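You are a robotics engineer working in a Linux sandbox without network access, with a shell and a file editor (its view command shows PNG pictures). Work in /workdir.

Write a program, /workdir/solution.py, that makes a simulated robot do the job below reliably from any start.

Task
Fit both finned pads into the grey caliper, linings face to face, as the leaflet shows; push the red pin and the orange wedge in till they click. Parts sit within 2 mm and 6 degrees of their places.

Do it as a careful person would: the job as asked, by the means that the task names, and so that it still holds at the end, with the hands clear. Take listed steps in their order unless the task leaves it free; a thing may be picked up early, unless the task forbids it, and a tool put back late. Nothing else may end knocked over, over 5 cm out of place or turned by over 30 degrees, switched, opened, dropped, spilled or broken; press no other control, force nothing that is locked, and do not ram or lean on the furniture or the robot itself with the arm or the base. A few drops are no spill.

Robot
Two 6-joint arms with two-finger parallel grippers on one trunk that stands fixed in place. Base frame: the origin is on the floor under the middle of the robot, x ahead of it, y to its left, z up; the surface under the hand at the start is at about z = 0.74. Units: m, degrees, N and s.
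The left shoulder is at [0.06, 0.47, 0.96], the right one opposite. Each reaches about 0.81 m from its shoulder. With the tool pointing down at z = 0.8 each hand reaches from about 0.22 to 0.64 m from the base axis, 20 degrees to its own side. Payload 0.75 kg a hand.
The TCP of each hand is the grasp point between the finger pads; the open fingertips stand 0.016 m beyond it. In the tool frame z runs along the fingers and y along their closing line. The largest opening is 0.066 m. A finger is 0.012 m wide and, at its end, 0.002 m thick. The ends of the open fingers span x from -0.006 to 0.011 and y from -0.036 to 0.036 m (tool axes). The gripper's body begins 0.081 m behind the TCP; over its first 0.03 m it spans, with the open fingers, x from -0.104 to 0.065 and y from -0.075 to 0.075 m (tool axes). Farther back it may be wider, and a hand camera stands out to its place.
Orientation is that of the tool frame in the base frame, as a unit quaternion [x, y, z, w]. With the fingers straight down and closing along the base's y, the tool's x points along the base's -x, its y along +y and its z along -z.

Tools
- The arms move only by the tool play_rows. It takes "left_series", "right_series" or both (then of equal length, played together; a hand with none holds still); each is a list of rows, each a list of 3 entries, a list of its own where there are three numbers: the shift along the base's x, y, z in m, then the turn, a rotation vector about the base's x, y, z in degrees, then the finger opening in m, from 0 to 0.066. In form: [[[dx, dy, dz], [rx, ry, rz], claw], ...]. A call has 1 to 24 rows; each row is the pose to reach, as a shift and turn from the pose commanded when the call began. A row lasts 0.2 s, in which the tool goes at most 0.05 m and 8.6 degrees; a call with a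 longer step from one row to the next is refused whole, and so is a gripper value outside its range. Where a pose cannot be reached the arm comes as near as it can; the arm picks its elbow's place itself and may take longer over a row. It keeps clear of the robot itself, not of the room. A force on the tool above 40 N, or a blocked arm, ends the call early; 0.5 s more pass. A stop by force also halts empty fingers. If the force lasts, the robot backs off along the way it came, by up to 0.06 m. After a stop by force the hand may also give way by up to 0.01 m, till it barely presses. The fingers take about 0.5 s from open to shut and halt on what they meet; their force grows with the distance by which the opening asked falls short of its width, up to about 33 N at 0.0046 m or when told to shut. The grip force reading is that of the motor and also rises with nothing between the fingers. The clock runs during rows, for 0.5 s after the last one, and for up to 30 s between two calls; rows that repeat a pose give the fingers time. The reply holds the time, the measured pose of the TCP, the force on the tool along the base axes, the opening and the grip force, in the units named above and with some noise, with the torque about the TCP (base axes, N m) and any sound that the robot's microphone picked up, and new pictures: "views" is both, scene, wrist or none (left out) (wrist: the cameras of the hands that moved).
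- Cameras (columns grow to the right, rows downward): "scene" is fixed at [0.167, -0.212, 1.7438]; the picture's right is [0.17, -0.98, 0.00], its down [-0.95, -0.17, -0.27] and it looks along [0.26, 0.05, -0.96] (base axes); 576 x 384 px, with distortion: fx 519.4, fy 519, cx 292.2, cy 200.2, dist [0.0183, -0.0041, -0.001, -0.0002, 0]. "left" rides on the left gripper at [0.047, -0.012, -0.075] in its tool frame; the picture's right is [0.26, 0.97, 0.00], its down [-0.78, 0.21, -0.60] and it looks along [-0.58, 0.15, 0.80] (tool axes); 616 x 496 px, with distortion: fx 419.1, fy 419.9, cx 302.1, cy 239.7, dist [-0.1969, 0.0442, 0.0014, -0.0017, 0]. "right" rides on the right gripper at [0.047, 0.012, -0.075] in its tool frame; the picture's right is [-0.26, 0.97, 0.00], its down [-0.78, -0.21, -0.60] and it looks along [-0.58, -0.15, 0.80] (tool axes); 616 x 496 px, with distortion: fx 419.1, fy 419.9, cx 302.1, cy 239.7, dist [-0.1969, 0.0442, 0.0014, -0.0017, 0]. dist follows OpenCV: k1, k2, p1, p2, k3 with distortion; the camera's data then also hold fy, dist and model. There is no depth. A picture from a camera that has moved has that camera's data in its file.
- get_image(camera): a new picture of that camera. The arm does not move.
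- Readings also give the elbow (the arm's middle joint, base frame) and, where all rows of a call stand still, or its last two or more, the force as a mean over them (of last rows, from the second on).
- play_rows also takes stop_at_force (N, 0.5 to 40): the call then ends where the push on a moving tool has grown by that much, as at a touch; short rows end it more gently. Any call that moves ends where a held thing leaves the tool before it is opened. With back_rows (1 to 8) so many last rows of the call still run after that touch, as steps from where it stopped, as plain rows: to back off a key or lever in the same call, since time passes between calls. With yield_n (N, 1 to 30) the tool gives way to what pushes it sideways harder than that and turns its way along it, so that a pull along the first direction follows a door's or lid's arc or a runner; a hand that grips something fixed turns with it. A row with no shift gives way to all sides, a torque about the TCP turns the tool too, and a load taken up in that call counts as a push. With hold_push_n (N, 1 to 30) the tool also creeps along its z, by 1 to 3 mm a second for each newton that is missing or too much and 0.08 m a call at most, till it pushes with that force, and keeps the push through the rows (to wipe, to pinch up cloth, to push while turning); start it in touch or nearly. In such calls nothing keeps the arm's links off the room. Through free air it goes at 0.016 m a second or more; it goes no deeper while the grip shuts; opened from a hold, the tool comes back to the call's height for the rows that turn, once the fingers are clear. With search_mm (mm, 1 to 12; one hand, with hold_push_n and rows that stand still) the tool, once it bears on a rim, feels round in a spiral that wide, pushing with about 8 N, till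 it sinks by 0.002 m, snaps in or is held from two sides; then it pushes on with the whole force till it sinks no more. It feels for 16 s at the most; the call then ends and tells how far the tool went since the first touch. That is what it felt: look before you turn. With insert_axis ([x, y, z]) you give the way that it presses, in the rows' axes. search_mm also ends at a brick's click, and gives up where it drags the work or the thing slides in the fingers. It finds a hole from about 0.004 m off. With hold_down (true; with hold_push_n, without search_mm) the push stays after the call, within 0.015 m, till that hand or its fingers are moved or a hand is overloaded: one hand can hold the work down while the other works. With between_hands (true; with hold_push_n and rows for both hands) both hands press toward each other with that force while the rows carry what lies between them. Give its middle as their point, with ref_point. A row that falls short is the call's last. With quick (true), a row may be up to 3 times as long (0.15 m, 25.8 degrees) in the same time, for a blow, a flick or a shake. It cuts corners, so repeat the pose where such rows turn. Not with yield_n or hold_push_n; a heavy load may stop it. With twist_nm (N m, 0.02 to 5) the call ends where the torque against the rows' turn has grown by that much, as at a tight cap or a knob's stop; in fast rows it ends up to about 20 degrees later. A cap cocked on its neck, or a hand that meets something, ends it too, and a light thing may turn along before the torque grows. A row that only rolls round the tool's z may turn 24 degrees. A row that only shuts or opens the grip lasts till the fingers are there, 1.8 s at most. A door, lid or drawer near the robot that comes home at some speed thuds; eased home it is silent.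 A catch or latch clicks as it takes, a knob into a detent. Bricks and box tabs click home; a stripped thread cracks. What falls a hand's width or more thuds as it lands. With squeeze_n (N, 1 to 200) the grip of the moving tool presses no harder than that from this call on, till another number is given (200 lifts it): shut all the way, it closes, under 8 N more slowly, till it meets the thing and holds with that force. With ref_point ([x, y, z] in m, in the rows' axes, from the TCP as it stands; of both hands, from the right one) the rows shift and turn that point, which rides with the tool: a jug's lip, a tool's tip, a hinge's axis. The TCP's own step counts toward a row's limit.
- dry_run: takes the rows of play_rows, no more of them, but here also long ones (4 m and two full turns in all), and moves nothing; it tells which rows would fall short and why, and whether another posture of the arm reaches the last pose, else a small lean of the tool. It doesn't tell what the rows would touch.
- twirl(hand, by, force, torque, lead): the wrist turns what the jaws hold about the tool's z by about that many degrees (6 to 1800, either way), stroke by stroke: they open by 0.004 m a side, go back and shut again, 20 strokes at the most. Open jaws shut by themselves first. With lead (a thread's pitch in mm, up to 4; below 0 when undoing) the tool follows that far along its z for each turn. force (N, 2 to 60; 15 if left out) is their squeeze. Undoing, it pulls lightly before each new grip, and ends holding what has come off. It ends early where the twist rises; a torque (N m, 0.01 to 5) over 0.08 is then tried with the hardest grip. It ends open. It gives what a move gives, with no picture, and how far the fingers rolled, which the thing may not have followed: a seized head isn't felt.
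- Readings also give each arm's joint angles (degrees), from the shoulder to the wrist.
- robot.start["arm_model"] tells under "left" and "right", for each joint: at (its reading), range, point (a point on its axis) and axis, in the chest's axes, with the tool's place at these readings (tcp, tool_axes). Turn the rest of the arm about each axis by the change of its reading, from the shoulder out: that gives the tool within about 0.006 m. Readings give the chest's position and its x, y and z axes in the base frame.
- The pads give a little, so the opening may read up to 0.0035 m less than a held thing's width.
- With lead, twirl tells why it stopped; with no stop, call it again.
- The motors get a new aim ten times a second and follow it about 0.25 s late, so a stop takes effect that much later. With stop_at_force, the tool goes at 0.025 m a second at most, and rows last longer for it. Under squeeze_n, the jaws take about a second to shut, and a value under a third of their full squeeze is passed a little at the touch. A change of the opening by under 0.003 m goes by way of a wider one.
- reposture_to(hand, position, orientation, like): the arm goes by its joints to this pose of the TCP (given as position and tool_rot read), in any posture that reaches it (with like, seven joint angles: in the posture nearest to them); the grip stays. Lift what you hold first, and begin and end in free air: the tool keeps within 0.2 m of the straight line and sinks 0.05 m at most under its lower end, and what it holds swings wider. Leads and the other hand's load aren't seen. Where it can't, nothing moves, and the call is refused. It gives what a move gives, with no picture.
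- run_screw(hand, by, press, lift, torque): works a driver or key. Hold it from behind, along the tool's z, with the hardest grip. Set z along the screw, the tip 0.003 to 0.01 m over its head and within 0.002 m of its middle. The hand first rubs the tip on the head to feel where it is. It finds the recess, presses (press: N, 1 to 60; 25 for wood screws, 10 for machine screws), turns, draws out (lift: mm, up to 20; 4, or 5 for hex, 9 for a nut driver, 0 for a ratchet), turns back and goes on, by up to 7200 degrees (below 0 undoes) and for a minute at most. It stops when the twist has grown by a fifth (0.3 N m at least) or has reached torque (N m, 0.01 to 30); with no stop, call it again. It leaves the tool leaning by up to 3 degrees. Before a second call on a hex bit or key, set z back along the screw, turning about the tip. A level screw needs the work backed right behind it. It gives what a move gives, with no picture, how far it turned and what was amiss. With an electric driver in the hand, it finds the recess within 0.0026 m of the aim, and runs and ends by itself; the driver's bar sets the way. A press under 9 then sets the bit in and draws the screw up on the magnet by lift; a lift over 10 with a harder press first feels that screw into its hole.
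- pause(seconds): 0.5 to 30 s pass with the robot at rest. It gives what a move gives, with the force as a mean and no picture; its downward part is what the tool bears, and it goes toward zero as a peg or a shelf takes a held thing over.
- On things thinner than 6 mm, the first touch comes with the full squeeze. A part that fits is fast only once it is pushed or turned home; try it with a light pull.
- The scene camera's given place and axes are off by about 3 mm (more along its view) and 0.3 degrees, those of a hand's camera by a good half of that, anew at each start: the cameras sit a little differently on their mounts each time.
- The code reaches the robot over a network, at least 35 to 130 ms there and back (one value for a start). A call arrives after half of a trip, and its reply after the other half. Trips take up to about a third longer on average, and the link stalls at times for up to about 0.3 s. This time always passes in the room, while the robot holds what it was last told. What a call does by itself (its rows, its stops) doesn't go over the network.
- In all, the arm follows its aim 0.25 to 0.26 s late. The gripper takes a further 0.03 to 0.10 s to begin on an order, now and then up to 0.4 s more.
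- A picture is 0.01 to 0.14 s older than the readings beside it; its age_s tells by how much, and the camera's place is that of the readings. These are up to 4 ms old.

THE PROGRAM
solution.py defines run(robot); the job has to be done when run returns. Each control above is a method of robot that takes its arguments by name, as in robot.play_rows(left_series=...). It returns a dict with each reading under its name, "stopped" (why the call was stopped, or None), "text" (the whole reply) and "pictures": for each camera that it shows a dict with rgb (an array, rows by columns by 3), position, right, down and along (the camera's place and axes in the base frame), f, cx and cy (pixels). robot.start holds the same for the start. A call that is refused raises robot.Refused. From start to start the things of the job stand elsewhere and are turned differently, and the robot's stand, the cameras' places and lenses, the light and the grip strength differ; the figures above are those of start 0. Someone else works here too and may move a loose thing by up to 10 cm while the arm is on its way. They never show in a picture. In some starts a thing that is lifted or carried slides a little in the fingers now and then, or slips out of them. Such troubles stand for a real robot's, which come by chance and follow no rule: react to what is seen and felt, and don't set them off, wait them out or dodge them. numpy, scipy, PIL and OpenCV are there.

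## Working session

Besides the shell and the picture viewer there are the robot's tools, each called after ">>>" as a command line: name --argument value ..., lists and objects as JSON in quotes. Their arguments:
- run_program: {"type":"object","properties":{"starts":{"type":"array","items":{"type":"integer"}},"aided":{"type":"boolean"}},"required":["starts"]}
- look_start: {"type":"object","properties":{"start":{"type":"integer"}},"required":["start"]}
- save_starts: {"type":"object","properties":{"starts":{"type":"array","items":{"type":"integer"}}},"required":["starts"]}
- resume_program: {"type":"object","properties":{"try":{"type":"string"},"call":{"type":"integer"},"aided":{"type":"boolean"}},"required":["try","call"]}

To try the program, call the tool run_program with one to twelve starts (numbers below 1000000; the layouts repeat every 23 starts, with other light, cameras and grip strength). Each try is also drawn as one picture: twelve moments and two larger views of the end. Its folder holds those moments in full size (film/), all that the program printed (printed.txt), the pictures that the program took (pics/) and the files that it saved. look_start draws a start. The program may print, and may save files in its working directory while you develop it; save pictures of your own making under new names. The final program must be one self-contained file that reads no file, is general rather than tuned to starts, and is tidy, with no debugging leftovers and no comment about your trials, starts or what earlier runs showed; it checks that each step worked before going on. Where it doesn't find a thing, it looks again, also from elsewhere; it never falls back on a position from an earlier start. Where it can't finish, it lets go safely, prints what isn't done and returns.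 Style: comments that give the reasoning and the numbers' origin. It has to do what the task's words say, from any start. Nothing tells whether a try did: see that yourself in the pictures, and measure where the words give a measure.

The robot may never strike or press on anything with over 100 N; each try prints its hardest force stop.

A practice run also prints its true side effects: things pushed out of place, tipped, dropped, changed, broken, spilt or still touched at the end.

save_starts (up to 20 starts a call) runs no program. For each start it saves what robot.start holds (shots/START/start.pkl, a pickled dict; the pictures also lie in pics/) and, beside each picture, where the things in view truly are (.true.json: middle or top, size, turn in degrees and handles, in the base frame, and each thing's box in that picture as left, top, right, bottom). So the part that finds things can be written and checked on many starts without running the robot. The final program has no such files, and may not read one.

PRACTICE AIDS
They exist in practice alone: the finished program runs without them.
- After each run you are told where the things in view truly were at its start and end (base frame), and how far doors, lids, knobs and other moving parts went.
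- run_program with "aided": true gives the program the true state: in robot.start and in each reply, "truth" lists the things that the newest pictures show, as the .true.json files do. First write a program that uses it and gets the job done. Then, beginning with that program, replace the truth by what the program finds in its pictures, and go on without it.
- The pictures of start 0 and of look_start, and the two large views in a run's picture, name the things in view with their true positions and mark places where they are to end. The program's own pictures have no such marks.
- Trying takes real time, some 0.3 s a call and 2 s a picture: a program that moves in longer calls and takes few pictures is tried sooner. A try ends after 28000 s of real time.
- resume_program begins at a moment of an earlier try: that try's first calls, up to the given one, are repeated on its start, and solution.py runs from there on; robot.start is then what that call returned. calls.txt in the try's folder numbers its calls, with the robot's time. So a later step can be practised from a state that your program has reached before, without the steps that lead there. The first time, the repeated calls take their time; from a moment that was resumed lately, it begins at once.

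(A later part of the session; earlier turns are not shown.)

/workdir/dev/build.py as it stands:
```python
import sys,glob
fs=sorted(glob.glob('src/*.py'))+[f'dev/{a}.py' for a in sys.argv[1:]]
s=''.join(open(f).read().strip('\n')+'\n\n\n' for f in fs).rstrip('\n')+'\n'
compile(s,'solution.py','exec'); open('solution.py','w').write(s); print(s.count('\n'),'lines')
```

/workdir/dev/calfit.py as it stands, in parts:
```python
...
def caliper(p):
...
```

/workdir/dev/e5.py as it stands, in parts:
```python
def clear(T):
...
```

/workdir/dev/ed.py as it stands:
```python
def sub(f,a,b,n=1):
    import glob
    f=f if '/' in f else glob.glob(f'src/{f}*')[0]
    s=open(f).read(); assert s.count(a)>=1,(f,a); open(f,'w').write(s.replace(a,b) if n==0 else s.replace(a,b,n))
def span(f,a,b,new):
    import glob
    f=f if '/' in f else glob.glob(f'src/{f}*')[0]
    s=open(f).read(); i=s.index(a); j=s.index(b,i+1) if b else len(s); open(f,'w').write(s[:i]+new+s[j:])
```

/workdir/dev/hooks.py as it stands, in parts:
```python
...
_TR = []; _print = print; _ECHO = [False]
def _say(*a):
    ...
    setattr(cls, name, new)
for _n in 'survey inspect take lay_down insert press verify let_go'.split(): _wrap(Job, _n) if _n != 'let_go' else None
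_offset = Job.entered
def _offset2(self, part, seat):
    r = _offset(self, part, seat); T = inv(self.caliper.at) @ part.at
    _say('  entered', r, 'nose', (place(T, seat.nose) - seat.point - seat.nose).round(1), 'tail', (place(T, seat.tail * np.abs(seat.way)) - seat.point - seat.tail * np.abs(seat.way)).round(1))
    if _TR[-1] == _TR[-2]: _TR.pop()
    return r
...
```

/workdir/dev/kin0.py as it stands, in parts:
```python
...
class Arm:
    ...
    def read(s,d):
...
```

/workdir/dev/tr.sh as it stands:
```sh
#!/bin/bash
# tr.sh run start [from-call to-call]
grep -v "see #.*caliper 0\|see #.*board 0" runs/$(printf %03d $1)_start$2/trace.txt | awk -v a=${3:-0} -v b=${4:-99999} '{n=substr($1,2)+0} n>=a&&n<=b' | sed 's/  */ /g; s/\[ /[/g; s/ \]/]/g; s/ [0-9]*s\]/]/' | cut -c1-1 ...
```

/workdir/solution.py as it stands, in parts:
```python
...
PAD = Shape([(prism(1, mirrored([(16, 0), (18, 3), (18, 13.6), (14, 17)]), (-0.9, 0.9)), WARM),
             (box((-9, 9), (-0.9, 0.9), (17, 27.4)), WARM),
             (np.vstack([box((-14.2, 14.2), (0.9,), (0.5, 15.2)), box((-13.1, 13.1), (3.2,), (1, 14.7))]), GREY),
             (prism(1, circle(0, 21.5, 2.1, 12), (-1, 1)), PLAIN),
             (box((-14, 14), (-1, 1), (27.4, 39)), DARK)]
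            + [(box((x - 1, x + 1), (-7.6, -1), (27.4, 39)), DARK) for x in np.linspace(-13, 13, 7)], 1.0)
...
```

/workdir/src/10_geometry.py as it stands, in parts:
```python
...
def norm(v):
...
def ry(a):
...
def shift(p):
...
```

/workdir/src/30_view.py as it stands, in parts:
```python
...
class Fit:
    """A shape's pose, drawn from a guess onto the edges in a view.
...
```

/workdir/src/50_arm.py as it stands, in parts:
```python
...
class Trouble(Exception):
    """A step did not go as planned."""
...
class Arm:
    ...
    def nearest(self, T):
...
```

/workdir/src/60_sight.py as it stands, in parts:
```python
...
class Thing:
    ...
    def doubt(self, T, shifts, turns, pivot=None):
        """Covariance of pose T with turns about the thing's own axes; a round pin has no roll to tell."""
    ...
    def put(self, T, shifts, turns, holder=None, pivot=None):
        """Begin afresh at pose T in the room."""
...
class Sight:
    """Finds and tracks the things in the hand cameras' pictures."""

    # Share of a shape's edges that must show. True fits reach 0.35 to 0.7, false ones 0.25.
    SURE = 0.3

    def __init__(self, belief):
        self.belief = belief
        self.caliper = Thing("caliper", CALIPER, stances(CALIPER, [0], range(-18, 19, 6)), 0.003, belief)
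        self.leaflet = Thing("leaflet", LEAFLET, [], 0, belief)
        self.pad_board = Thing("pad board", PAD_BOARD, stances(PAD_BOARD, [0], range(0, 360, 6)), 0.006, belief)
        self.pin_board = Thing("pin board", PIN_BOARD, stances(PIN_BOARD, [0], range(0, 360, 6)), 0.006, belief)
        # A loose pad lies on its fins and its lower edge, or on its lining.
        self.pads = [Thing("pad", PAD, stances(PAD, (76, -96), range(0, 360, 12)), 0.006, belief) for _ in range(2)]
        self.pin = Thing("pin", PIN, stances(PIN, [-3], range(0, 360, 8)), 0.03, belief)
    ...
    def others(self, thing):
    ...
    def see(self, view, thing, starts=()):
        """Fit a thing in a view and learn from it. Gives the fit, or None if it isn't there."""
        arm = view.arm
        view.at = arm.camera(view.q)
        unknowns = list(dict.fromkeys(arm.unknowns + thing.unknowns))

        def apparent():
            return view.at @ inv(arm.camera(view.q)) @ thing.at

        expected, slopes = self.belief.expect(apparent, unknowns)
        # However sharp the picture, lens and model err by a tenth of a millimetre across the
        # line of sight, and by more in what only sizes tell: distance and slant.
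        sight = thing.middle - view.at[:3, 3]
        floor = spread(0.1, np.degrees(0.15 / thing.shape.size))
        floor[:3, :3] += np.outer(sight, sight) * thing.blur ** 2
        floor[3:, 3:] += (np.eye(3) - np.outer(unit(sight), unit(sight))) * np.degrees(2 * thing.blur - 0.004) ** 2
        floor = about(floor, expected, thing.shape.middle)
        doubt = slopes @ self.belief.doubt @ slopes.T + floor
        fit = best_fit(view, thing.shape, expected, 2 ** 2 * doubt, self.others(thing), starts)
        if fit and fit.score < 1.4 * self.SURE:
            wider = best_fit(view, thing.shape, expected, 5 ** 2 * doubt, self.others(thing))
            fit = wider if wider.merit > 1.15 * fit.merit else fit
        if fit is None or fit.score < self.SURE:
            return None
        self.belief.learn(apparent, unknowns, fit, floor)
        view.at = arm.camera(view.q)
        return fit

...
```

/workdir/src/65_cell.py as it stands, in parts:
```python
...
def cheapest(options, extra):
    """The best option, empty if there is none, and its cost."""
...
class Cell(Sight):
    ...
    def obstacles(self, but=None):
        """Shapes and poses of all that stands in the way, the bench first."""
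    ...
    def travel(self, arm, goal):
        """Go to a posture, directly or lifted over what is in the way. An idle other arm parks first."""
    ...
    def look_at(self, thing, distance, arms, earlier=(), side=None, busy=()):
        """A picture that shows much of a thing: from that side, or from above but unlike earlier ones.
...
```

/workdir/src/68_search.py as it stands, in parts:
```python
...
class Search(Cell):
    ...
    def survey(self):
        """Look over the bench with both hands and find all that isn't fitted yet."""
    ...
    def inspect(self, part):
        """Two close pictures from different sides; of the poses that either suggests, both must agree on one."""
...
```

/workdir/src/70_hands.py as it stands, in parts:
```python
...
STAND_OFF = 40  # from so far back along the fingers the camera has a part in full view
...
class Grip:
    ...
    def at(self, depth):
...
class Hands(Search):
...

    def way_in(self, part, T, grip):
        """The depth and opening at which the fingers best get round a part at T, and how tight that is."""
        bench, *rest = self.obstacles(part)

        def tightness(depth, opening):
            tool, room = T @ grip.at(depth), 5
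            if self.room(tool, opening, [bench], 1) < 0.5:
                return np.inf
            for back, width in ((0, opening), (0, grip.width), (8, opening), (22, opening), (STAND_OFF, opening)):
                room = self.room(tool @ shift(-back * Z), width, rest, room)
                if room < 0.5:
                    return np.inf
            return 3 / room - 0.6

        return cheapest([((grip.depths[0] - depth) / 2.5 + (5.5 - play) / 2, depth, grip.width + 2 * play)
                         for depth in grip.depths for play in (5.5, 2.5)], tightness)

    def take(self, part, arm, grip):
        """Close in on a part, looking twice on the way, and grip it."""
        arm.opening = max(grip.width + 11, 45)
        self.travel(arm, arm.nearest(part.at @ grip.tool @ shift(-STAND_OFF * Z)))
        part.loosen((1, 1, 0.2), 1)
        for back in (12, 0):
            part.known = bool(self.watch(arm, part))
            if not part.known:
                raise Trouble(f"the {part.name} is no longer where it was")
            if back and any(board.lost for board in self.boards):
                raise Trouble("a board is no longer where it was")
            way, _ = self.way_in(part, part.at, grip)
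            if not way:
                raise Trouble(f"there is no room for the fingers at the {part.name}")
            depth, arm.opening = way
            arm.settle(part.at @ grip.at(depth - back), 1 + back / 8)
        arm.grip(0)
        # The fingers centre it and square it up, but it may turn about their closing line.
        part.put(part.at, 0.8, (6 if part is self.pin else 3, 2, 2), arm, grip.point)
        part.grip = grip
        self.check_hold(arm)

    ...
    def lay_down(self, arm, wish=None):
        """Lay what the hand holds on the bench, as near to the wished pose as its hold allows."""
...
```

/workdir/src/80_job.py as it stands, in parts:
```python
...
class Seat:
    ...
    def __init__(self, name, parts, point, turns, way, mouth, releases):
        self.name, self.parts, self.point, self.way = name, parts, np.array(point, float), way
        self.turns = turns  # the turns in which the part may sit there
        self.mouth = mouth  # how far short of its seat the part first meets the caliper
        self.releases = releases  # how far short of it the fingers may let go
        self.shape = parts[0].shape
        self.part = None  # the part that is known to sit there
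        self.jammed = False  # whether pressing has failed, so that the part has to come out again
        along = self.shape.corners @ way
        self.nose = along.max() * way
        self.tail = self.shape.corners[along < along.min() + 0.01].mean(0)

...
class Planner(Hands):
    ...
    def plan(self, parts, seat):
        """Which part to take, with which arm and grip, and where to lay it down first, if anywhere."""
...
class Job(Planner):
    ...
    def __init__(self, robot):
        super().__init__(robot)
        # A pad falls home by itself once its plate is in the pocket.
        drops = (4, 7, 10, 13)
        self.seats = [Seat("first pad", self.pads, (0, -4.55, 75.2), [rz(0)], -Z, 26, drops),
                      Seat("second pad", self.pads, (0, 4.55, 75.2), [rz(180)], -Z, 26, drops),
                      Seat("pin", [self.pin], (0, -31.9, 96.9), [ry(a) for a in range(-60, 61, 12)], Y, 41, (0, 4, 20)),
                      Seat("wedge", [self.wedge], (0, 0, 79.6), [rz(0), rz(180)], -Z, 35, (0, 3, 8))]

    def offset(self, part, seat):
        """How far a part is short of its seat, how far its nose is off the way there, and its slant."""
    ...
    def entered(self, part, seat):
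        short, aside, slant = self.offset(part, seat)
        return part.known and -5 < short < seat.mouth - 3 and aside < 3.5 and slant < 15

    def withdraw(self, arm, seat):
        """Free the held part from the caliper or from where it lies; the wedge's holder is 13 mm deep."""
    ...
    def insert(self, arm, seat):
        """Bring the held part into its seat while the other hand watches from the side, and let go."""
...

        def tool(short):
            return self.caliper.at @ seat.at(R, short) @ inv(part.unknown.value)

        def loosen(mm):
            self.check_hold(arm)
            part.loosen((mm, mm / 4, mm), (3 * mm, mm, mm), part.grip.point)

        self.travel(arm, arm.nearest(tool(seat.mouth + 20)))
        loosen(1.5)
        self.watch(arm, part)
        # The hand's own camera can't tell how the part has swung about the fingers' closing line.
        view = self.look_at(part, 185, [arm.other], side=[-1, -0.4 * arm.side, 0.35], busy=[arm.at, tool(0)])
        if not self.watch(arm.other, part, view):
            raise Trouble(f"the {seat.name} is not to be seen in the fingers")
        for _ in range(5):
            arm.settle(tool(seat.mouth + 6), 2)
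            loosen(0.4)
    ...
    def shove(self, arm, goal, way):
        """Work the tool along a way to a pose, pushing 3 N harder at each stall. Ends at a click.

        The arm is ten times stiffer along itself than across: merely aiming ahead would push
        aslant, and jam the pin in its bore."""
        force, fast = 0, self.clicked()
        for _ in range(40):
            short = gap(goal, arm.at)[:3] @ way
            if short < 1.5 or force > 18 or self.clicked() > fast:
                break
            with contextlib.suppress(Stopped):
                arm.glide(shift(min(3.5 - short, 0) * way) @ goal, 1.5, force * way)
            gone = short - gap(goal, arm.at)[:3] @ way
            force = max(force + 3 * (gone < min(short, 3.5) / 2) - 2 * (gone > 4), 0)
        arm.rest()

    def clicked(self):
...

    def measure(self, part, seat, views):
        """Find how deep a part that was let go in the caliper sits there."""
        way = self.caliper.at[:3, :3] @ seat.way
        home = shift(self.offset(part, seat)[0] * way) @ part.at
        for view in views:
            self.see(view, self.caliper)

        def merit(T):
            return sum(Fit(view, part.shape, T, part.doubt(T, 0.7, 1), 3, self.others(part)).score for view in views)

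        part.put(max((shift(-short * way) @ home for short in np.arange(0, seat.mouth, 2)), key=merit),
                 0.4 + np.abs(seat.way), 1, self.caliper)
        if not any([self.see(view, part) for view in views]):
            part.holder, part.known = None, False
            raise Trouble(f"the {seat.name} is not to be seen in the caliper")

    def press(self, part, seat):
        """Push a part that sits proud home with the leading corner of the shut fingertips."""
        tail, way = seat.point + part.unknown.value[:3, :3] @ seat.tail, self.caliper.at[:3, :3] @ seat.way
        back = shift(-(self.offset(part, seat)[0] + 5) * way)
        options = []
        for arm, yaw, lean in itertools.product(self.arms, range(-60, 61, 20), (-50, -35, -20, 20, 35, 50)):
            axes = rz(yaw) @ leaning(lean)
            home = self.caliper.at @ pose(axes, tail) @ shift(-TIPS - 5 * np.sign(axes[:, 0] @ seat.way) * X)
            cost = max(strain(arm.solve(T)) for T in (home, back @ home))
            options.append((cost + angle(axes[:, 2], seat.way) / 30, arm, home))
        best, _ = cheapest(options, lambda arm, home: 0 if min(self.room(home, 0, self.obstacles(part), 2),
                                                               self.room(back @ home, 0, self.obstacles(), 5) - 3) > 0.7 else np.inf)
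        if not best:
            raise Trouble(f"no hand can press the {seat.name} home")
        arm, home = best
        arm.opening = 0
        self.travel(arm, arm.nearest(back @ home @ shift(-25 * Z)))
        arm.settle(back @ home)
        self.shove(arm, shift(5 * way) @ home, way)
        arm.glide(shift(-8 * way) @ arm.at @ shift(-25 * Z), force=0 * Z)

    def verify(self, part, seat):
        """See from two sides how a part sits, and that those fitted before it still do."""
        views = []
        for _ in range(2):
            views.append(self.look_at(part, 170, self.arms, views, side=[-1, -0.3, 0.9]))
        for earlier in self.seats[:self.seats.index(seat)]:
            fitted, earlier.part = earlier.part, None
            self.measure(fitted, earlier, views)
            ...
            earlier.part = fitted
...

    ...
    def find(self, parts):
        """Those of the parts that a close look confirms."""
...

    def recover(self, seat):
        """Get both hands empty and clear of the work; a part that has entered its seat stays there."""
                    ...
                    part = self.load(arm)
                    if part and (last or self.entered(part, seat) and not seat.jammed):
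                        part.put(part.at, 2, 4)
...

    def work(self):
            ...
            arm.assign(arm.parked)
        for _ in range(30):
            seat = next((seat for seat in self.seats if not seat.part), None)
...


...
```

```bash
cd /workdir && cat > /tmp/e.py <<'E'
exec(open('dev/ed.py').read())
sub('80','''        self.jammed = False  # whether pressing has failed, so that the part has to come out again
''','''        self.tried = False  # whether a part has been brought there, and so may have fallen in
        self.presses = 0  # how often the part in it has been pressed; after two it has to come out
        self.views = []  # the last pictures that showed nothing there
''')
sub('80','''[ry(a) for a in range(-60, 61, 12)]''','''rolls''')
sub('80','''        drops = (4, 7, 10, 13)
''','''        drops, rolls = (4, 7, 10, 13), [ry(a) for a in sorted(range(-60, 61, 12), key=abs)]
''')
sub('80','''        self.travel(arm, arm.nearest(tool(seat.mouth + 20)))
''','''        seat.tried, seat.presses = True, 0
        self.sounds.clear()
        self.travel(arm, arm.nearest(tool(seat.mouth + 20)))
''')
span('80','    def measure(self','    def press(self','''    def measure(self, part, seat):
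        """Look from two sides whether a part is in its seat, and how deep."""
        if not part.known:
            part.put(self.caliper.at @ seat.at(seat.turns[0]), 1, 1)
        views, y = [], 1 if seat.point[1] > 0 else -1
        for side in ([-1, 0.4 * y, 0.35], [-0.4, y, 0.9]):
            views.append(self.look_at(part, 170, self.arms, seat.views, side))
            self.see(views[-1], self.caliper)

        def score(T):
            return np.mean([Fit(view, part.shape, T, part.doubt(T, 0.7, 1), 3, self.others(part)).score for view in views])

        T = max((self.caliper.at @ seat.at(seat.turns[0], short) for short in range(0, seat.mouth, 2)), key=score)
        part.put(T, 0.4 + np.abs(seat.way), 1, self.caliper)
        if score(T) < self.FAINT or not any([self.see(view, part) for view in views]):
            part.holder, part.known, seat.views = None, False, views
        return part.known

''')
span('80','    def verify(self','    def recover(self','''    def find(self, seat):
        """The part that is in the seat, or else those that could go there, as close looks confirm them."""
        parts = [part for part in seat.parts if not any(self.entered(part, other) for other in self.seats if other is not seat)]
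        for part in sorted(parts, key=lambda part: not part.known):
            if self.entered(part, seat) or seat.tried and not part.known:
                if self.measure(part, seat):
                    return [part]
                break
        if not all(thing.known and not thing.lost for thing in parts + self.boards):
            self.survey()
        parts = [part for part in parts if part.known and self.inspect(part)]
        if not parts:
            raise Trouble(f"the {seat.name} is not to be found")
        return parts

    def attempt(self, seat):
        """See how things stand, and take the next step towards filling a seat."""
        parts = self.find(seat)
        part = max(parts, key=lambda part: self.entered(part, seat))
        if self.entered(part, seat):
            # A catch that two hard presses can't make click, with the part in place, has taken unheard.
            if self.offset(part, seat)[0] < 1.5 and (seat.shape is PAD or self.clicked() or seat.presses > 1):
                seat.part = part
                return
            seat.presses += 1
            if seat.presses == 2 and part is self.pin:
                self.seats[0].part = self.seats[1].part = None  # a pad that sits proud would block it
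            if seat.presses <= 2:
                return self.press(part, seat)
        part, arm, grip, stopover = self.plan(parts, seat)
        self.take(part, arm, grip)
        self.withdraw(arm, seat)
        if stopover is None:
            self.insert(arm, seat)
        else:
            self.lay_down(arm, stopover)

''')
sub('80','''self.entered(part, seat) and not seat.jammed):''','''self.entered(part, seat) and seat.presses <= 2):''')
sub('80','for _ in range(30):','for _ in range(40):')
sub('60','''    SURE = 0.3
''','''    SURE = 0.3
    FAINT = 0.21  # the same where few poses come into question, as in the caliper: false ones reach 0.18
''')
sub('60','''        if fit is None or fit.score < self.SURE:''','''        if fit is None or fit.score < (self.FAINT if thing.holder is self.caliper else self.SURE):''')
span('70','    def way_in(self','    def take(self','''    def way_in(self, part, T, grip, spare=0.5):
        """The depth and opening at which the fingers best get round a part at T, and how tight that is."""
        bench, *rest = self.obstacles(part)

        def tightness(depth, opening):
            tool, room = T @ grip.at(depth), 5
            low = self.room(tool, opening, [bench], 0.5)
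            if low < spare:
                return np.inf
            for back, width in ((0, opening), (0, grip.width), (8, opening), (22, opening), (STAND_OFF, opening)):
                room = self.room(tool @ shift(-back * Z), width, rest, room)
                if room < spare:
                    return np.inf
            return 3 / max(room, 0.5) - 0.6 + 10 * (0.5 - min(room, low))

        return cheapest([((grip.depths[0] - depth) / 2.5 + (5.5 - play) / 2, depth, grip.width + 2 * play)
                         for depth in grip.depths for play in (5.5, 2.5)], tightness)

''')
sub('70','way, _ = self.way_in(part, part.at, grip)','way, _ = self.way_in(part, part.at, grip, spare=0)')
sub('dev/hooks.py',"press verify let_go","press measure let_go")
E
python3 /tmp/e.py; python3 dev/build.py hooks
```

```text
1895 lines
```

>>> run_program --starts '[10,13,22,7]'

```text
start 10: the program crashed; ended at 3 s after 2 calls; force stops 0; side effects: none; picture: runs/021_start10/film.png
truly, at the start (base frame, m): finned pad middle [0.481, -0.062, 0.743], turned -94.0 degrees; finned pad middle [0.401, -0.057, 0.743], turned 150.0 degrees; pad pin middle [0.315, -0.189, 0.766], turned 20.0 degrees; transport wedge middle [0.385, -0.187, 0.779], turned -84.0 degrees; pad board middle [0.45, 0.015, 0.752], turned -90.0 degrees; bar end stopper middle [0.4, 0.242, 0.768], turned -90.0 degrees; lock collar middle [0.4, 0.304, 0.772], turned 2.0 degrees; pin board middle [0.351, -0.189, 0.754], turned -84.0 degrees; right grip rest middle [0.4, 0.36, 0.756], turned -90.0 degrees; flanged grip middle [0.4, 0.397, 0.772], turned -3.0 degrees; chain box middle [0.375, -0.43, 0.754], turned -2.0 degrees; brake leaflet middle [0.705, -0.122, 0.873], turned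 -96.0 degrees; address label middle [0.54, -0.49, 0.815], turned -90.0 degrees; cleat box middle [0.36, -0.51, 0.753], turned 3.0 degrees
truly, at the end (base frame, m): finned pad middle [0.481, -0.062, 0.743], turned -94.0 degrees; finned pad middle [0.401, -0.057, 0.743], turned 150.0 degrees; pad pin middle [0.315, -0.189, 0.766], turned 20.0 degrees; transport wedge middle [0.385, -0.187, 0.779], turned -84.0 degrees; lock collar middle [0.4, 0.304, 0.772], turned 2.0 degrees; flanged grip middle [0.4, 0.397, 0.772], turned -3.0 degrees; bar end stopper middle [0.4, 0.242, 0.768], turned -90.0 degrees; right grip rest middle [0.4, 0.36, 0.756], turned -90.0 degrees; chain box middle [0.375, -0.43, 0.754], turned -2.0 degrees; pin board middle [0.351, -0.189, 0.754], turned -84.0 degrees; cleat box middle [0.36, -0.51, 0.753], turned 3.0 degrees; address label middle [0.54, -0.49, 0.815], turned -90.0 degrees; sealant bottle middle [0.335, -0.585, 0.777], turned -90.0 degrees; rim tape roll middle [0.42, -0.585, 0.753], turned -90.0 degrees; label feeder middle [0.566, -0.49, 0.777], turned -90.0 degrees
Traceback (most recent call last):
  File "solution.py", line 1887, in run
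    try: _run(r)
         ~~~~^^^
  File "solution.py", line 1788, in run
    job.work()
    ~~~~~~~~^^
  File "solution.py", line 1771, in work
    self.attempt(seat)
    ~~~~~~~~~~~~^^^^^^
  File "solution.py", line 1727, in attempt
    parts = self.find(seat)
  File "solution.py", line 1712, in find
    parts = [part for part in seat.parts if not any(self.entered(part, other) for other in self.seats if other is not seat)]
                                                ~~~^^^^^^^^^^^^^^^^^^^^^^^^^^^^^^^^^^^^^^^^^^^^^^^^^^^^^^^^^^^^^^^^^^^^^^^^
  File "solution.py", line 1712, in <genexpr>
    parts = [part for part in seat.parts if not any(self.entered(part, other) for other in self.seats if other is not seat)]
                                                    ~~~~~~~~~~~~^^^^^^^^^^^^^
  File "solution.py", line 1861, in _offset2
    if _TR[-1] == _TR[-2]: _TR.pop()
                  ~~~^^^^
IndexError: list index out of range

start 13: the program crashed; ended at 3 s after 2 calls; force stops 0; side effects: none; picture: runs/021_start13/film.png
truly, at the start (base frame, m): finned pad middle [0.432, 0.297, 0.743], turned -6.0 degrees; finned pad middle [0.341, 0.127, 0.743], turned -61.0 degrees; pad pin middle [0.366, -0.053, 0.766], turned -20.0 degrees; transport wedge middle [0.422, -0.095, 0.779], turned -124.0 degrees; pin board middle [0.393, -0.075, 0.754], turned -124.0 degrees; chain box middle [0.375, -0.23, 0.754], turned -2.0 degrees; cleat box middle [0.36, -0.31, 0.753], turned 3.0 degrees; address label middle [0.54, -0.29, 0.815], turned -90.0 degrees; pad board middle [0.45, 0.215, 0.752], turned -90.0 degrees; label feeder middle [0.566, -0.29, 0.777], turned -90.0 degrees; sealant bottle middle [0.335, -0.385, 0.777], turned -90.0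 degrees; rim tape roll middle [0.42, -0.385, 0.753], turned -90.0 degrees; bar end stopper middle [0.4, 0.442, 0.768], turned -90.0 degrees; brake leaflet middle [0.712, 0.051, 0.873], turned -89.0 degrees; lock collar middle [0.4, 0.503, 0.772], turned 2.0 degrees
truly, at the end (base frame, m): finned pad middle [0.432, 0.297, 0.743], turned -6.0 degrees; finned pad middle [0.341, 0.127, 0.743], turned -61.0 degrees; pad pin middle [0.366, -0.053, 0.766], turned -20.0 degrees; transport wedge middle [0.422, -0.095, 0.779], turned -124.0 degrees; sealant bottle middle [0.335, -0.385, 0.777], turned -90.0 degrees; cleat box middle [0.36, -0.31, 0.753], turned 3.0 degrees; bar end stopper middle [0.4, 0.442, 0.768], turned -90.0 degrees; chain box middle [0.375, -0.23, 0.754], turned -2.0 degrees; rim tape roll middle [0.42, -0.385, 0.753], turned -90.0 degrees; lock collar middle [0.4, 0.503, 0.772], turned 2.0 degrees; address label middle [0.54, -0.29, 0.815], turned -90.0 degrees; pad board middle [0.45, 0.215, 0.752], turned -90.0 degrees; shipping carton left bottom flap middle [0.378, -0.535, 0.748], turned to 0.0 degrees (shut 90.0, open 0.0); right grip rest middle [0.4, 0.56, 0.756], turned -90.0 degrees; label feeder middle [0.566, -0.29, 0.777], turned -90.0 degrees; shipping carton front bottom flap middle [0.374, -0.565, 0.742], turned to 0.0 degrees (shut 90.0, open 0.0)
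truly, parts that move: shipping carton left bottom flap turns from 90 (shut) to 0 (open) degrees: 0 at the start, 0 to 0 on the way, 0 at the end; shipping carton front bottom flap turns from 90 (shut) to 0 (open) degrees: 0 at the start, 0 to 0 on the way, 0 at the end
Traceback (most recent call last):
  File "solution.py", line 1887, in run
    try: _run(r)
         ~~~~^^^
  File "solution.py", line 1788, in run
    job.work()
    ~~~~~~~~^^
  File "solution.py", line 1771, in work
    self.attempt(seat)
    ~~~~~~~~~~~~^^^^^^
  File "solution.py", line 1727, in attempt
    parts = self.find(seat)
  File "solution.py", line 1712, in find
    parts = [part for part in seat.parts if not any(self.entered(part, other) for other in self.seats if other is not seat)]
                                                ~~~^^^^^^^^^^^^^^^^^^^^^^^^^^^^^^^^^^^^^^^^^^^^^^^^^^^^^^^^^^^^^^^^^^^^^^^^
  File "solution.py", line 1712, in <genexpr>
    parts = [part for part in seat.parts if not any(self.entered(part, other) for other in self.seats if other is not seat)]
                                                    ~~~~~~~~~~~~^^^^^^^^^^^^^
  File "solution.py", line 1861, in _offset2
    if _TR[-1] == _TR[-2]: _TR.pop()
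                  ~~~^^^^
IndexError: list index out of range

start 22: the program crashed; ended at 3 s after 2 calls; force stops 0; side effects: none; picture: runs/021_start22/film.png
truly, at the start (base frame, m): finned pad middle [0.364, 0.289, 0.743], turned -8.0 degrees; finned pad middle [0.521, 0.193, 0.743], turned -46.0 degrees; pad pin middle [0.362, -0.026, 0.766], turned 12.0 degrees; transport wedge middle [0.432, -0.033, 0.779], turned -92.0 degrees; pin board middle [0.397, -0.031, 0.754], turned -92.0 degrees; chain box middle [0.375, -0.18, 0.754], turned -2.0 degrees; cleat box middle [0.36, -0.26, 0.753], turned 3.0 degrees; address label middle [0.54, -0.24, 0.815], turned -90.0 degrees; label feeder middle [0.566, -0.24, 0.777], turned -90.0 degrees; sealant bottle middle [0.335, -0.335, 0.777], turned -90.0 degrees; rim tape roll middle [0.42, -0.335, 0.753], turned -90.0 degrees; pad board middle [0.45, 0.265, 0.752], turned -90.0 degrees; bar end stopper middle [0.4, 0.492, 0.768], turned -90.0 degrees; brake leaflet middle [0.723, 0.108, 0.873], turned -89.0 degrees; lock collar middle [0.4, 0.553, 0.772], turned 2.0 degrees
truly, at the end (base frame, m): finned pad middle [0.364, 0.289, 0.743], turned -8.0 degrees; finned pad middle [0.521, 0.193, 0.743], turned -46.0 degrees; pad pin middle [0.362, -0.026, 0.766], turned 12.0 degrees; transport wedge middle [0.432, -0.033, 0.779], turned -92.0 degrees; sealant bottle middle [0.335, -0.335, 0.777], turned -90.0 degrees; cleat box middle [0.36, -0.26, 0.753], turned 3.0 degrees; rim tape roll middle [0.42, -0.335, 0.753], turned -90.0 degrees; bar end stopper middle [0.4, 0.492, 0.768], turned -90.0 degrees; shipping carton left bottom flap middle [0.378, -0.485, 0.748], turned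 to 0.0 degrees (shut 90.0, open 0.0); chain box middle [0.375, -0.18, 0.754], turned -2.0 degrees; pad board middle [0.45, 0.265, 0.752], turned -90.0 degrees; address label middle [0.54, -0.24, 0.815], turned -90.0 degrees; shipping carton front bottom flap middle [0.374, -0.515, 0.742], turned to 0.0 degrees (shut 90.0, open 0.0); lock collar middle [0.4, 0.553, 0.772], turned 2.0 degrees; shipping carton left wall middle [0.465, -0.485, 0.748], turned to 2.0 degrees (shut 90.0, open 0.0); shipping carton middle [0.465, -0.515, 0.742], turned -90.0 degrees
truly, parts that move: shipping carton left bottom flap turns from 90 (shut) to 0 (open) degrees: 0 at the start, 0 to 0 on the way, 0 at the end; shipping carton front bottom flap turns from 90 (shut) to 0 (open) degrees: 0 at the start, 0 to 0 on the way, 0 at the end; shipping carton left wall turns from 90 (shut) to 0 (open) degrees: 2 at the start, 2 to 2 on the way, 2 at the end
Traceback (most recent call last):
  File "solution.py", line 1887, in run
    try: _run(r)
         ~~~~^^^
  File "solution.py", line 1788, in run
    job.work()
    ~~~~~~~~^^
  File "solution.py", line 1771, in work
    self.attempt(seat)
    ~~~~~~~~~~~~^^^^^^
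  File "solution.py", line 1727, in attempt
    parts = self.find(seat)
  File "solution.py", line 1712, in find
    parts = [part for part in seat.parts if not any(self.entered(part, other) for other in self.seats if other is not seat)]
                                                ~~~^^^^^^^^^^^^^^^^^^^^^^^^^^^^^^^^^^^^^^^^^^^^^^^^^^^^^^^^^^^^^^^^^^^^^^^^
  File "solution.py", line 1712, in <genexpr>
    parts = [part for part in seat.parts if not any(self.entered(part, other) for other in self.seats if other is not seat)]
                                                    ~~~~~~~~~~~~^^^^^^^^^^^^^
  File "solution.py", line 1861, in _offset2
    if _TR[-1] == _TR[-2]: _TR.pop()
                  ~~~^^^^
IndexError: list index out of range

start 7: the program crashed; ended at 3 s after 2 calls; force stops 0; side effects: none; picture: runs/021_start7/film.png
truly, at the start (base frame, m): finned pad middle [0.398, 0.163, 0.743], turned 69.0 degrees; finned pad middle [0.298, -0.014, 0.743], turned 175.0 degrees; pad pin middle [0.268, -0.139, 0.766], turned 32.0 degrees; transport wedge middle [0.335, -0.121, 0.779], turned -71.0 degrees; pad board middle [0.4, 0.065, 0.752], turned -90.0 degrees; bar end stopper middle [0.35, 0.292, 0.768], turned -90.0 degrees; lock collar middle [0.35, 0.353, 0.772], turned 2.0 degrees; pin board middle [0.302, -0.131, 0.754], turned -71.0 degrees; brake leaflet middle [0.639, -0.014, 0.873], turned -87.0 degrees; chain box middle [0.325, -0.38, 0.754], turned -2.0 degrees; right grip rest middle [0.35, 0.41, 0.756], turned -90.0 degrees; address label middle [0.49, -0.44, 0.815], turned -90.0 degrees; flanged grip middle [0.35, 0.447, 0.772], turned -3.0 degrees; cleat box middle [0.31, -0.46, 0.753], turned 3.0 degrees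; label feeder middle [0.516, -0.44, 0.777], turned -90.0 degrees; sealant bottle middle [0.285, -0.535, 0.777], turned -90.0 degrees
truly, at the end (base frame, m): finned pad middle [0.398, 0.163, 0.743], turned 69.0 degrees; finned pad middle [0.298, -0.014, 0.743], turned 175.0 degrees; pad pin middle [0.268, -0.139, 0.766], turned 32.0 degrees; transport wedge middle [0.335, -0.121, 0.779], turned -71.0 degrees; lock collar middle [0.35, 0.353, 0.772], turned 2.0 degrees; bar end stopper middle [0.35, 0.292, 0.768], turned -90.0 degrees; chain box middle [0.325, -0.38, 0.754], turned -2.0 degrees; flanged grip middle [0.35, 0.447, 0.772], turned -3.0 degrees; right grip rest middle [0.35, 0.41, 0.756], turned -90.0 degrees; cleat box middle [0.31, -0.46, 0.753], turned 3.0 degrees; address label middle [0.49, -0.44, 0.815], turned -90.0 degrees; sealant bottle middle [0.285, -0.535, 0.777], turned -90.0 degrees; pin board middle [0.302, -0.131, 0.754], turned -71.0 degrees; rim tape roll middle [0.37, -0.535, 0.753], turned -90.0 degrees; label feeder middle [0.516, -0.44, 0.777], turned -90.0 degrees; pad board middle [0.4, 0.065, 0.752], turned -90.0 degrees
Traceback (most recent call last):
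  File "solution.py", line 1887, in run
    try: _run(r)
         ~~~~^^^
  File "solution.py", line 1788, in run
    job.work()
    ~~~~~~~~^^
  File "solution.py", line 1771, in work
    self.attempt(seat)
    ~~~~~~~~~~~~^^^^^^
  File "solution.py", line 1727, in attempt
    parts = self.find(seat)
  File "solution.py", line 1712, in find
    parts = [part for part in seat.parts if not any(self.entered(part, other) for other in self.seats if other is not seat)]
                                                ~~~^^^^^^^^^^^^^^^^^^^^^^^^^^^^^^^^^^^^^^^^^^^^^^^^^^^^^^^^^^^^^^^^^^^^^^^^
  File "solution.py", line 1712, in <genexpr>
    parts = [part for part in seat.parts if not any(self.entered(part, other) for other in self.seats if other is not seat)]
                                                    ~~~~~~~~~~~~^^^^^^^^^^^^^
  File "solution.py", line 1861, in _offset2
    if _TR[-1] == _TR[-2]: _TR.pop()
                  ~~~^^^^
IndexError: list index out of range
```

```bash
cd /workdir && cat > /tmp/e.py <<'E'
exec(open('dev/ed.py').read())
sub('dev/hooks.py',"""    _say('  entered', r,""","""    if not part.known or part.shape is not seat.shape or norm(T[:3, 3] - seat.point) > 70 or self.offset(part, seat)[2] > 90: return r
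    _say('  entered', r,""")
sub('dev/hooks.py',"if _TR[-1] == _TR[-2]: _TR.pop()","if _TR[-1] in _TR[-6:-1]: _TR.pop()")
sub('80','''        return part.known and -5 < short''','''        return part.known and part in seat.parts and -5 < short''')
E
python3 /tmp/e.py; python3 dev/build.py hooks
```

```text
1896 lines
```

>>> run_program --starts '[10,13,22,7]'

```text
start 10: the program ran to its end; ended at 628 s after 273 calls; force stops 0; side effects: none; picture: runs/022_start10/film.png
truly, at the start (base frame, m): finned pad middle [0.481, -0.062, 0.743], turned -94.0 degrees; finned pad middle [0.401, -0.057, 0.743], turned 150.0 degrees; pad pin middle [0.315, -0.189, 0.766], turned 20.0 degrees; transport wedge middle [0.385, -0.187, 0.779], turned -84.0 degrees; pad board middle [0.45, 0.015, 0.752], turned -90.0 degrees; bar end stopper middle [0.4, 0.242, 0.768], turned -90.0 degrees; lock collar middle [0.4, 0.304, 0.772], turned 2.0 degrees; pin board middle [0.351, -0.189, 0.754], turned -84.0 degrees; right grip rest middle [0.4, 0.36, 0.756], turned -90.0 degrees; flanged grip middle [0.4, 0.397, 0.772], turned -3.0 degrees; chain box middle [0.375, -0.43, 0.754], turned -2.0 degrees; brake leaflet middle [0.705, -0.122, 0.873], turned -96.0 degrees; address label middle [0.54, -0.49, 0.815], turned -90.0 degrees; cleat box middle [0.36, -0.51, 0.753], turned 3.0 degrees
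truly, at the end (base frame, m): finned pad middle [0.5, -0.113, 0.834], turned 90.0 degrees; finned pad middle [0.5, -0.127, 0.834], turned -90.0 degrees; pad pin middle [0.5, -0.127, 0.837], turned -1.0 degrees; transport wedge middle [0.5, -0.12, 0.847], turned -90.0 degrees; lock collar middle [0.4, 0.304, 0.772], turned 2.0 degrees; flanged grip middle [0.4, 0.397, 0.772], turned -3.0 degrees; bar end stopper middle [0.4, 0.242, 0.768], turned -90.0 degrees; right grip rest middle [0.4, 0.36, 0.756], turned -90.0 degrees; chain box middle [0.375, -0.43, 0.754], turned -2.0 degrees; pin board middle [0.351, -0.19, 0.754], turned -84.0 degrees; cleat box middle [0.36, -0.51, 0.753], turned 3.0 degrees; address label middle [0.54, -0.49, 0.815], turned -90.0 degrees; sealant bottle middle [0.335, -0.585, 0.777], turned -90.0 degrees; rim tape roll middle [0.42, -0.585, 0.753], turned -90.0 degrees; label feeder middle [0.566, -0.49, 0.777], turned -90.0 degrees
Both pads, the pin and the wedge are fitted.

start 13: the program ran to its end; ended at 600 s after 261 calls; force stops 0; side effects: none; picture: runs/022_start13/film.png
truly, at the start (base frame, m): finned pad middle [0.432, 0.297, 0.743], turned -6.0 degrees; finned pad middle [0.341, 0.127, 0.743], turned -61.0 degrees; pad pin middle [0.366, -0.053, 0.766], turned -20.0 degrees; transport wedge middle [0.422, -0.095, 0.779], turned -124.0 degrees; pin board middle [0.393, -0.075, 0.754], turned -124.0 degrees; chain box middle [0.375, -0.23, 0.754], turned -2.0 degrees; cleat box middle [0.36, -0.31, 0.753], turned 3.0 degrees; address label middle [0.54, -0.29, 0.815], turned -90.0 degrees; pad board middle [0.45, 0.215, 0.752], turned -90.0 degrees; label feeder middle [0.566, -0.29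, 0.777], turned -90.0 degrees; sealant bottle middle [0.335, -0.385, 0.777], turned -90.0 degrees; rim tape roll middle [0.42, -0.385, 0.753], turned -90.0 degrees; bar end stopper middle [0.4, 0.442, 0.768], turned -90.0 degrees; brake leaflet middle [0.712, 0.051, 0.873], turned -89.0 degrees; lock collar middle [0.4, 0.503, 0.772], turned 2.0 degrees
truly, at the end (base frame, m): finned pad middle [0.5, 0.087, 0.834], turned 90.0 degrees; finned pad middle [0.5, 0.073, 0.834], turned -90.0 degrees; pad pin middle [0.5, 0.072, 0.836], turned 0.0 degrees; transport wedge middle [0.5, 0.08, 0.847], turned -91.0 degrees; sealant bottle middle [0.335, -0.385, 0.777], turned -90.0 degrees; cleat box middle [0.36, -0.31, 0.753], turned 3.0 degrees; bar end stopper middle [0.4, 0.442, 0.768], turned -90.0 degrees; chain box middle [0.375, -0.23, 0.754], turned -2.0 degrees; rim tape roll middle [0.42, -0.385, 0.753], turned -90.0 degrees; lock collar middle [0.4, 0.503, 0.772], turned 2.0 degrees; address label middle [0.54, -0.29, 0.815], turned -90.0 degrees; pad board middle [0.45, 0.215, 0.752], turned -90.0 degrees; shipping carton left bottom flap middle [0.378, -0.535, 0.748], turned to 0.0 degrees (shut 90.0, open 0.0); label feeder middle [0.566, -0.29, 0.777], turned -90.0 degrees; right grip rest middle [0.4, 0.56, 0.756], turned -90.0 degrees; shipping carton front bottom flap middle [0.374, -0.565, 0.742], turned to 0.0 degrees (shut 90.0, open 0.0)
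truly, parts that move: shipping carton left bottom flap turns from 90 (shut) to 0 (open) degrees: 0 at the start, 0 to 0 on the way, 0 at the end; shipping carton front bottom flap turns from 90 (shut) to 0 (open) degrees: 0 at the start, 0 to 0 on the way, 0 at the end; shipping carton left wall turns from 90 (shut) to 0 (open) degrees: 2 at the start, 2 to 2 on the way, 2 at the end; shipping carton left top flap turns from 90 (shut) to 0 (open) degrees: 0 at the start, 0 to 0 on the way, 0 at the end
Trouble: the right arm does not reach [498.  71. 891.].
Both pads, the pin and the wedge are fitted.

start 22: the program ran to its end; ended at 407 s after 151 calls; force stops 0; side effects: bp pad is still touched; picture: runs/022_start22/film.png
truly, at the start (base frame, m): finned pad middle [0.364, 0.289, 0.743], turned -8.0 degrees; finned pad middle [0.521, 0.193, 0.743], turned -46.0 degrees; pad pin middle [0.362, -0.026, 0.766], turned 12.0 degrees; transport wedge middle [0.432, -0.033, 0.779], turned -92.0 degrees; pin board middle [0.397, -0.031, 0.754], turned -92.0 degrees; chain box middle [0.375, -0.18, 0.754], turned -2.0 degrees; cleat box middle [0.36, -0.26, 0.753], turned 3.0 degrees; address label middle [0.54, -0.24, 0.815], turned -90.0 degrees; label feeder middle [0.566, -0.24, 0.777], turned -90.0 degrees; sealant bottle middle [0.335, -0.335, 0.777], turned -90.0 degrees; rim tape roll middle [0.42, -0.335, 0.753], turned -90.0 degrees; pad board middle [0.45, 0.265, 0.752], turned -90.0 degrees; bar end stopper middle [0.4, 0.492, 0.768], turned -90.0 degrees; brake leaflet middle [0.723, 0.108, 0.873], turned -89.0 degrees; lock collar middle [0.4, 0.553, 0.772], turned 2.0 degrees
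truly, at the end (base frame, m): finned pad middle [0.5, 0.123, 0.834], turned -90.0 degrees; finned pad middle [0.521, 0.191, 0.771], turned -47.0 degrees; pad pin middle [0.362, -0.026, 0.766], turned 12.0 degrees; transport wedge middle [0.432, -0.033, 0.779], turned -92.0 degrees; pad board middle [0.45, 0.265, 0.752], turned -90.0 degrees; brake leaflet middle [0.723, 0.108, 0.873], turned -89.0 degrees; pin board middle [0.397, -0.031, 0.754], turned -92.0 degrees; sealant bottle middle [0.335, -0.335, 0.777], turned -90.0 degrees; cleat box middle [0.36, -0.26, 0.753], turned 3.0 degrees; rim tape roll middle [0.42, -0.335, 0.753], turned -90.0 degrees; shipping carton left bottom flap middle [0.378, -0.485, 0.748], turned to 0.0 degrees (shut 90.0, open 0.0); chain box middle [0.375, -0.18, 0.754], turned -2.0 degrees; address label middle [0.54, -0.24, 0.815], turned -90.0 degrees; shipping carton front bottom flap middle [0.374, -0.515, 0.742], turned to 0.0 degrees (shut 90.0, open 0.0); shipping carton left wall middle [0.465, -0.485, 0.748], turned to 2.0 degrees (shut 90.0, open 0.0); shipping carton middle [0.465, -0.515, 0.742], turned -90.0 degrees
truly, parts that move: shipping carton left bottom flap turns from 90 (shut) to 0 (open) degrees: 0 at the start, 0 to 0 on the way, 0 at the end; shipping carton front bottom flap turns from 90 (shut) to 0 (open) degrees: 0 at the start, 0 to 0 on the way, 0 at the end; shipping carton left wall turns from 90 (shut) to 0 (open) degrees: 2 at the start, 2 to 2 on the way, 2 at the end; shipping carton left top flap turns from 90 (shut) to 0 (open) degrees: 0 at the start, 0 to 0 on the way, 0 at the end
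Trouble: there is no free way for the left arm.
Trouble: the second pad is not to be found.
DEV STOP

start 7: the program ran to its end; ended at 732 s after 333 calls; force stops 0; side effects: none; picture: runs/022_start7/film.png
truly, at the start (base frame, m): finned pad middle [0.398, 0.163, 0.743], turned 69.0 degrees; finned pad middle [0.298, -0.014, 0.743], turned 175.0 degrees; pad pin middle [0.268, -0.139, 0.766], turned 32.0 degrees; transport wedge middle [0.335, -0.121, 0.779], turned -71.0 degrees; pad board middle [0.4, 0.065, 0.752], turned -90.0 degrees; bar end stopper middle [0.35, 0.292, 0.768], turned -90.0 degrees; lock collar middle [0.35, 0.353, 0.772], turned 2.0 degrees; pin board middle [0.302, -0.131, 0.754], turned -71.0 degrees; brake leaflet middle [0.639, -0.014, 0.873], turned -87.0 degrees; chain box middle [0.325, -0.38, 0.754], turned -2.0 degrees; right grip rest middle [0.35, 0.41, 0.756], turned -90.0 degrees; address label middle [0.49, -0.44, 0.815], turned -90.0 degrees; flanged grip middle [0.35, 0.447, 0.772], turned -3.0 degrees; cleat box middle [0.31, -0.46, 0.753], turned 3.0 degrees; label feeder middle [0.516, -0.44, 0.777], turned -90.0 degrees; sealant bottle middle [0.285, -0.535, 0.777], turned -90.0 degrees
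truly, at the end (base frame, m): finned pad middle [0.45, -0.063, 0.834], turned 90.0 degrees; finned pad middle [0.45, -0.077, 0.834], turned -90.0 degrees; pad pin middle [0.45, -0.077, 0.837], turned 0.0 degrees; transport wedge middle [0.45, -0.07, 0.847], turned 90.0 degrees; lock collar middle [0.35, 0.353, 0.772], turned 2.0 degrees; bar end stopper middle [0.35, 0.292, 0.768], turned -90.0 degrees; chain box middle [0.325, -0.38, 0.754], turned -2.0 degrees; flanged grip middle [0.35, 0.447, 0.772], turned -3.0 degrees; right grip rest middle [0.35, 0.41, 0.756], turned -90.0 degrees; cleat box middle [0.31, -0.46, 0.753], turned 3.0 degrees; address label middle [0.49, -0.44, 0.815], turned -90.0 degrees; sealant bottle middle [0.285, -0.535, 0.777], turned -90.0 degrees; rim tape roll middle [0.37, -0.535, 0.753], turned -90.0 degrees; pin board middle [0.302, -0.132, 0.754], turned -72.0 degrees; label feeder middle [0.516, -0.44, 0.777], turned -90.0 degrees; pad board middle [0.4, 0.065, 0.752], turned -90.0 degrees
truly, parts that move: shipping carton left bottom flap turns from 90 (shut) to 0 (open) degrees: 0 at the start, 0 to 0 on the way, 0 at the end
Trouble: there is no free way for the left arm.
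Both pads, the pin and the wedge are fitted.
```

```bash
cd /workdir; tail -qn1 runs/022*/trace.txt; bash dev/tr.sh 22 22 60 120 | grep -v "view from"; echo; grep -n "Trouble" runs/022_start{7,13}/trace.txt
```

```text
[273 628s] end; cpu 346s
[261 600s] end; cpu 366s
[151 406s] end; cpu 537s
[333 732s] end; cpu 373s
[60] see #31 l pad 0.54 n274 [-0. -0.1 -0.2 -0.4 -0. -0.1]
[61] see #33 r pad 0.60 n351 [0. 0.2 0. 0.4 -0. 0.]
[64] push [0.6 -0.1 -9.3] 0N miss [1.7 -0.4 5.3] F [-13.8, 6.4, 9.2] w 27.0 q2 92
[65] see #35 r pad 0.56 n354 [-0. 0.1 0.1 0. 0.2 0.2]
[65] entered False nose [1.8 -0.4 25.4] tail [1.9 -0.3 25.4]
[66] push [-0. 0. 3.5] 0N miss [-0.2 0.5 -1.4] F [14.7, -4.9, -10.0] w 27.0 q2 92
[67] push [0.2 -0.5 3.5] 0N miss [0.2 -0. 0.4] F [6.9, -2.0, -9.0] w 27.0 q2 92
[68] push [-0.3 0. 3.5] 0N miss [-0.3 0.2 -1.4] F [3.8, -2.3, -9.6] w 27.0 q2 92
[69] push [0.3 -0.2 2.5] 0N miss [0.2 0.1 -0.1] F [11.3, -3.8, -8.7] w 27.0 q2 92
[70] entered False nose [1.6 -0.4 35.9] tail [1.9 -0.2 35.9]
[71] see #37 r pad 0.60 n354 [0.3 -0.2 0. 0.2 -0.4 0.1]
[73] see #39 l pad 0.53 n279 [-0.2 -0.1 -0.2 -0.7 0.1 -0.3]
[74] see #41 r pad 0.60 n354 [-0. 0.1 -0.1 0.4 -0. 0.]
[77] push [-0.9 -0.2 -9.4] 0N miss [-0.6 -0.2 0.4] F [-9.9, 2.6, 5.1] w 27.0 q2 92
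[78] see #43 r pad 0.61 n308 [0.2 0. 0.5 0.5 -0.2 0.1]
[78] entered True nose [-0.4 -0. 21.] tail [-0.7 -0.3 21.]
[79] push [0.6 0.3 -3.5] 0N miss [-0.4 0. -0.1] F [-10.7, 3.1, 5.6] w 27.0 q2 92
[80] push [0.4 -0. -3.5] 0N miss [0.2 -0.2 0.9] F [-6.5, 4.1, 6.1] w 27.0 q2 92
[81] push [-0.2 0.2 -1.9] 0N miss [0.3 0. -0.4] F [-12.8, 5.3, 5.8] w 27.0 q2 92
[84] entered True nose [0. -0. 12.6] tail [0. -0. 12.6]
[84] measure pad first pad
[89] see #46 r pad 0.49 n260 [0.1 0.1 0. 0.2 -0.1 0.1]
[89] see #47 r pad 0.51 n254 [-0.2 -0. -0. 0.1 -0. 0.]
[89] entered True nose [-0.1 0.1 0.1] tail [-0.2 -0. 0.1]
[89] inspect pad
[94] see #52 l pad NOT SEEN 
[94] see #53 l pad 0.48 n351 [0.1 0. 0.1 0.2 0.1 -0.2]
[94] plan second pad [521. 193. 744.] left w28 lean 106 skew -8 relay 2s
[94] take pad left 
[97] see #54 l pad 0.58 n316 [0.2 -0.1 0.1 0.3 0.3 0.7]
[99] see #55 l pad 0.51 n337 [0.1 -0.1 -0.3 -0.4 0.1 -0.2]
[102] lay_down left 
[103] see #56 l pad 0.47 n311 [-0.2 -0. -0.1 -0.5 0.3 -0.4]
[103] >> Trouble: there is no free way for the left arm.
[104] lay_down left
[105] see #57 l pad 0.49 n309 [-0. 0.1 0.1 0.1 0.1 -0.]
[105] >> Trouble: there is no free way for the left arm.
[106] lay_down left
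[107] see #59 l pad 0.52 n310 [-0. 0. 0. -0. 0. -0.1]
[107] >> Trouble: there is no free way for the left arm.
[109] entered True nose [-0.1 0.1 0.1] tail [-0.2 -0. 0.1]
[109] inspect pad
[113] >> Trouble: the second pad is not to be found.
[113] entered True nose [-0.1 0.1 0.1] tail [-0.2 -0. 0.1]
[113] survey

runs/022_start7/trace.txt:70:[94 245s] >> Trouble: there is no free way for the left arm.
runs/022_start13/trace.txt:82:[111 280s] >> Trouble: the right arm does not reach [498.  71. 891.].
```

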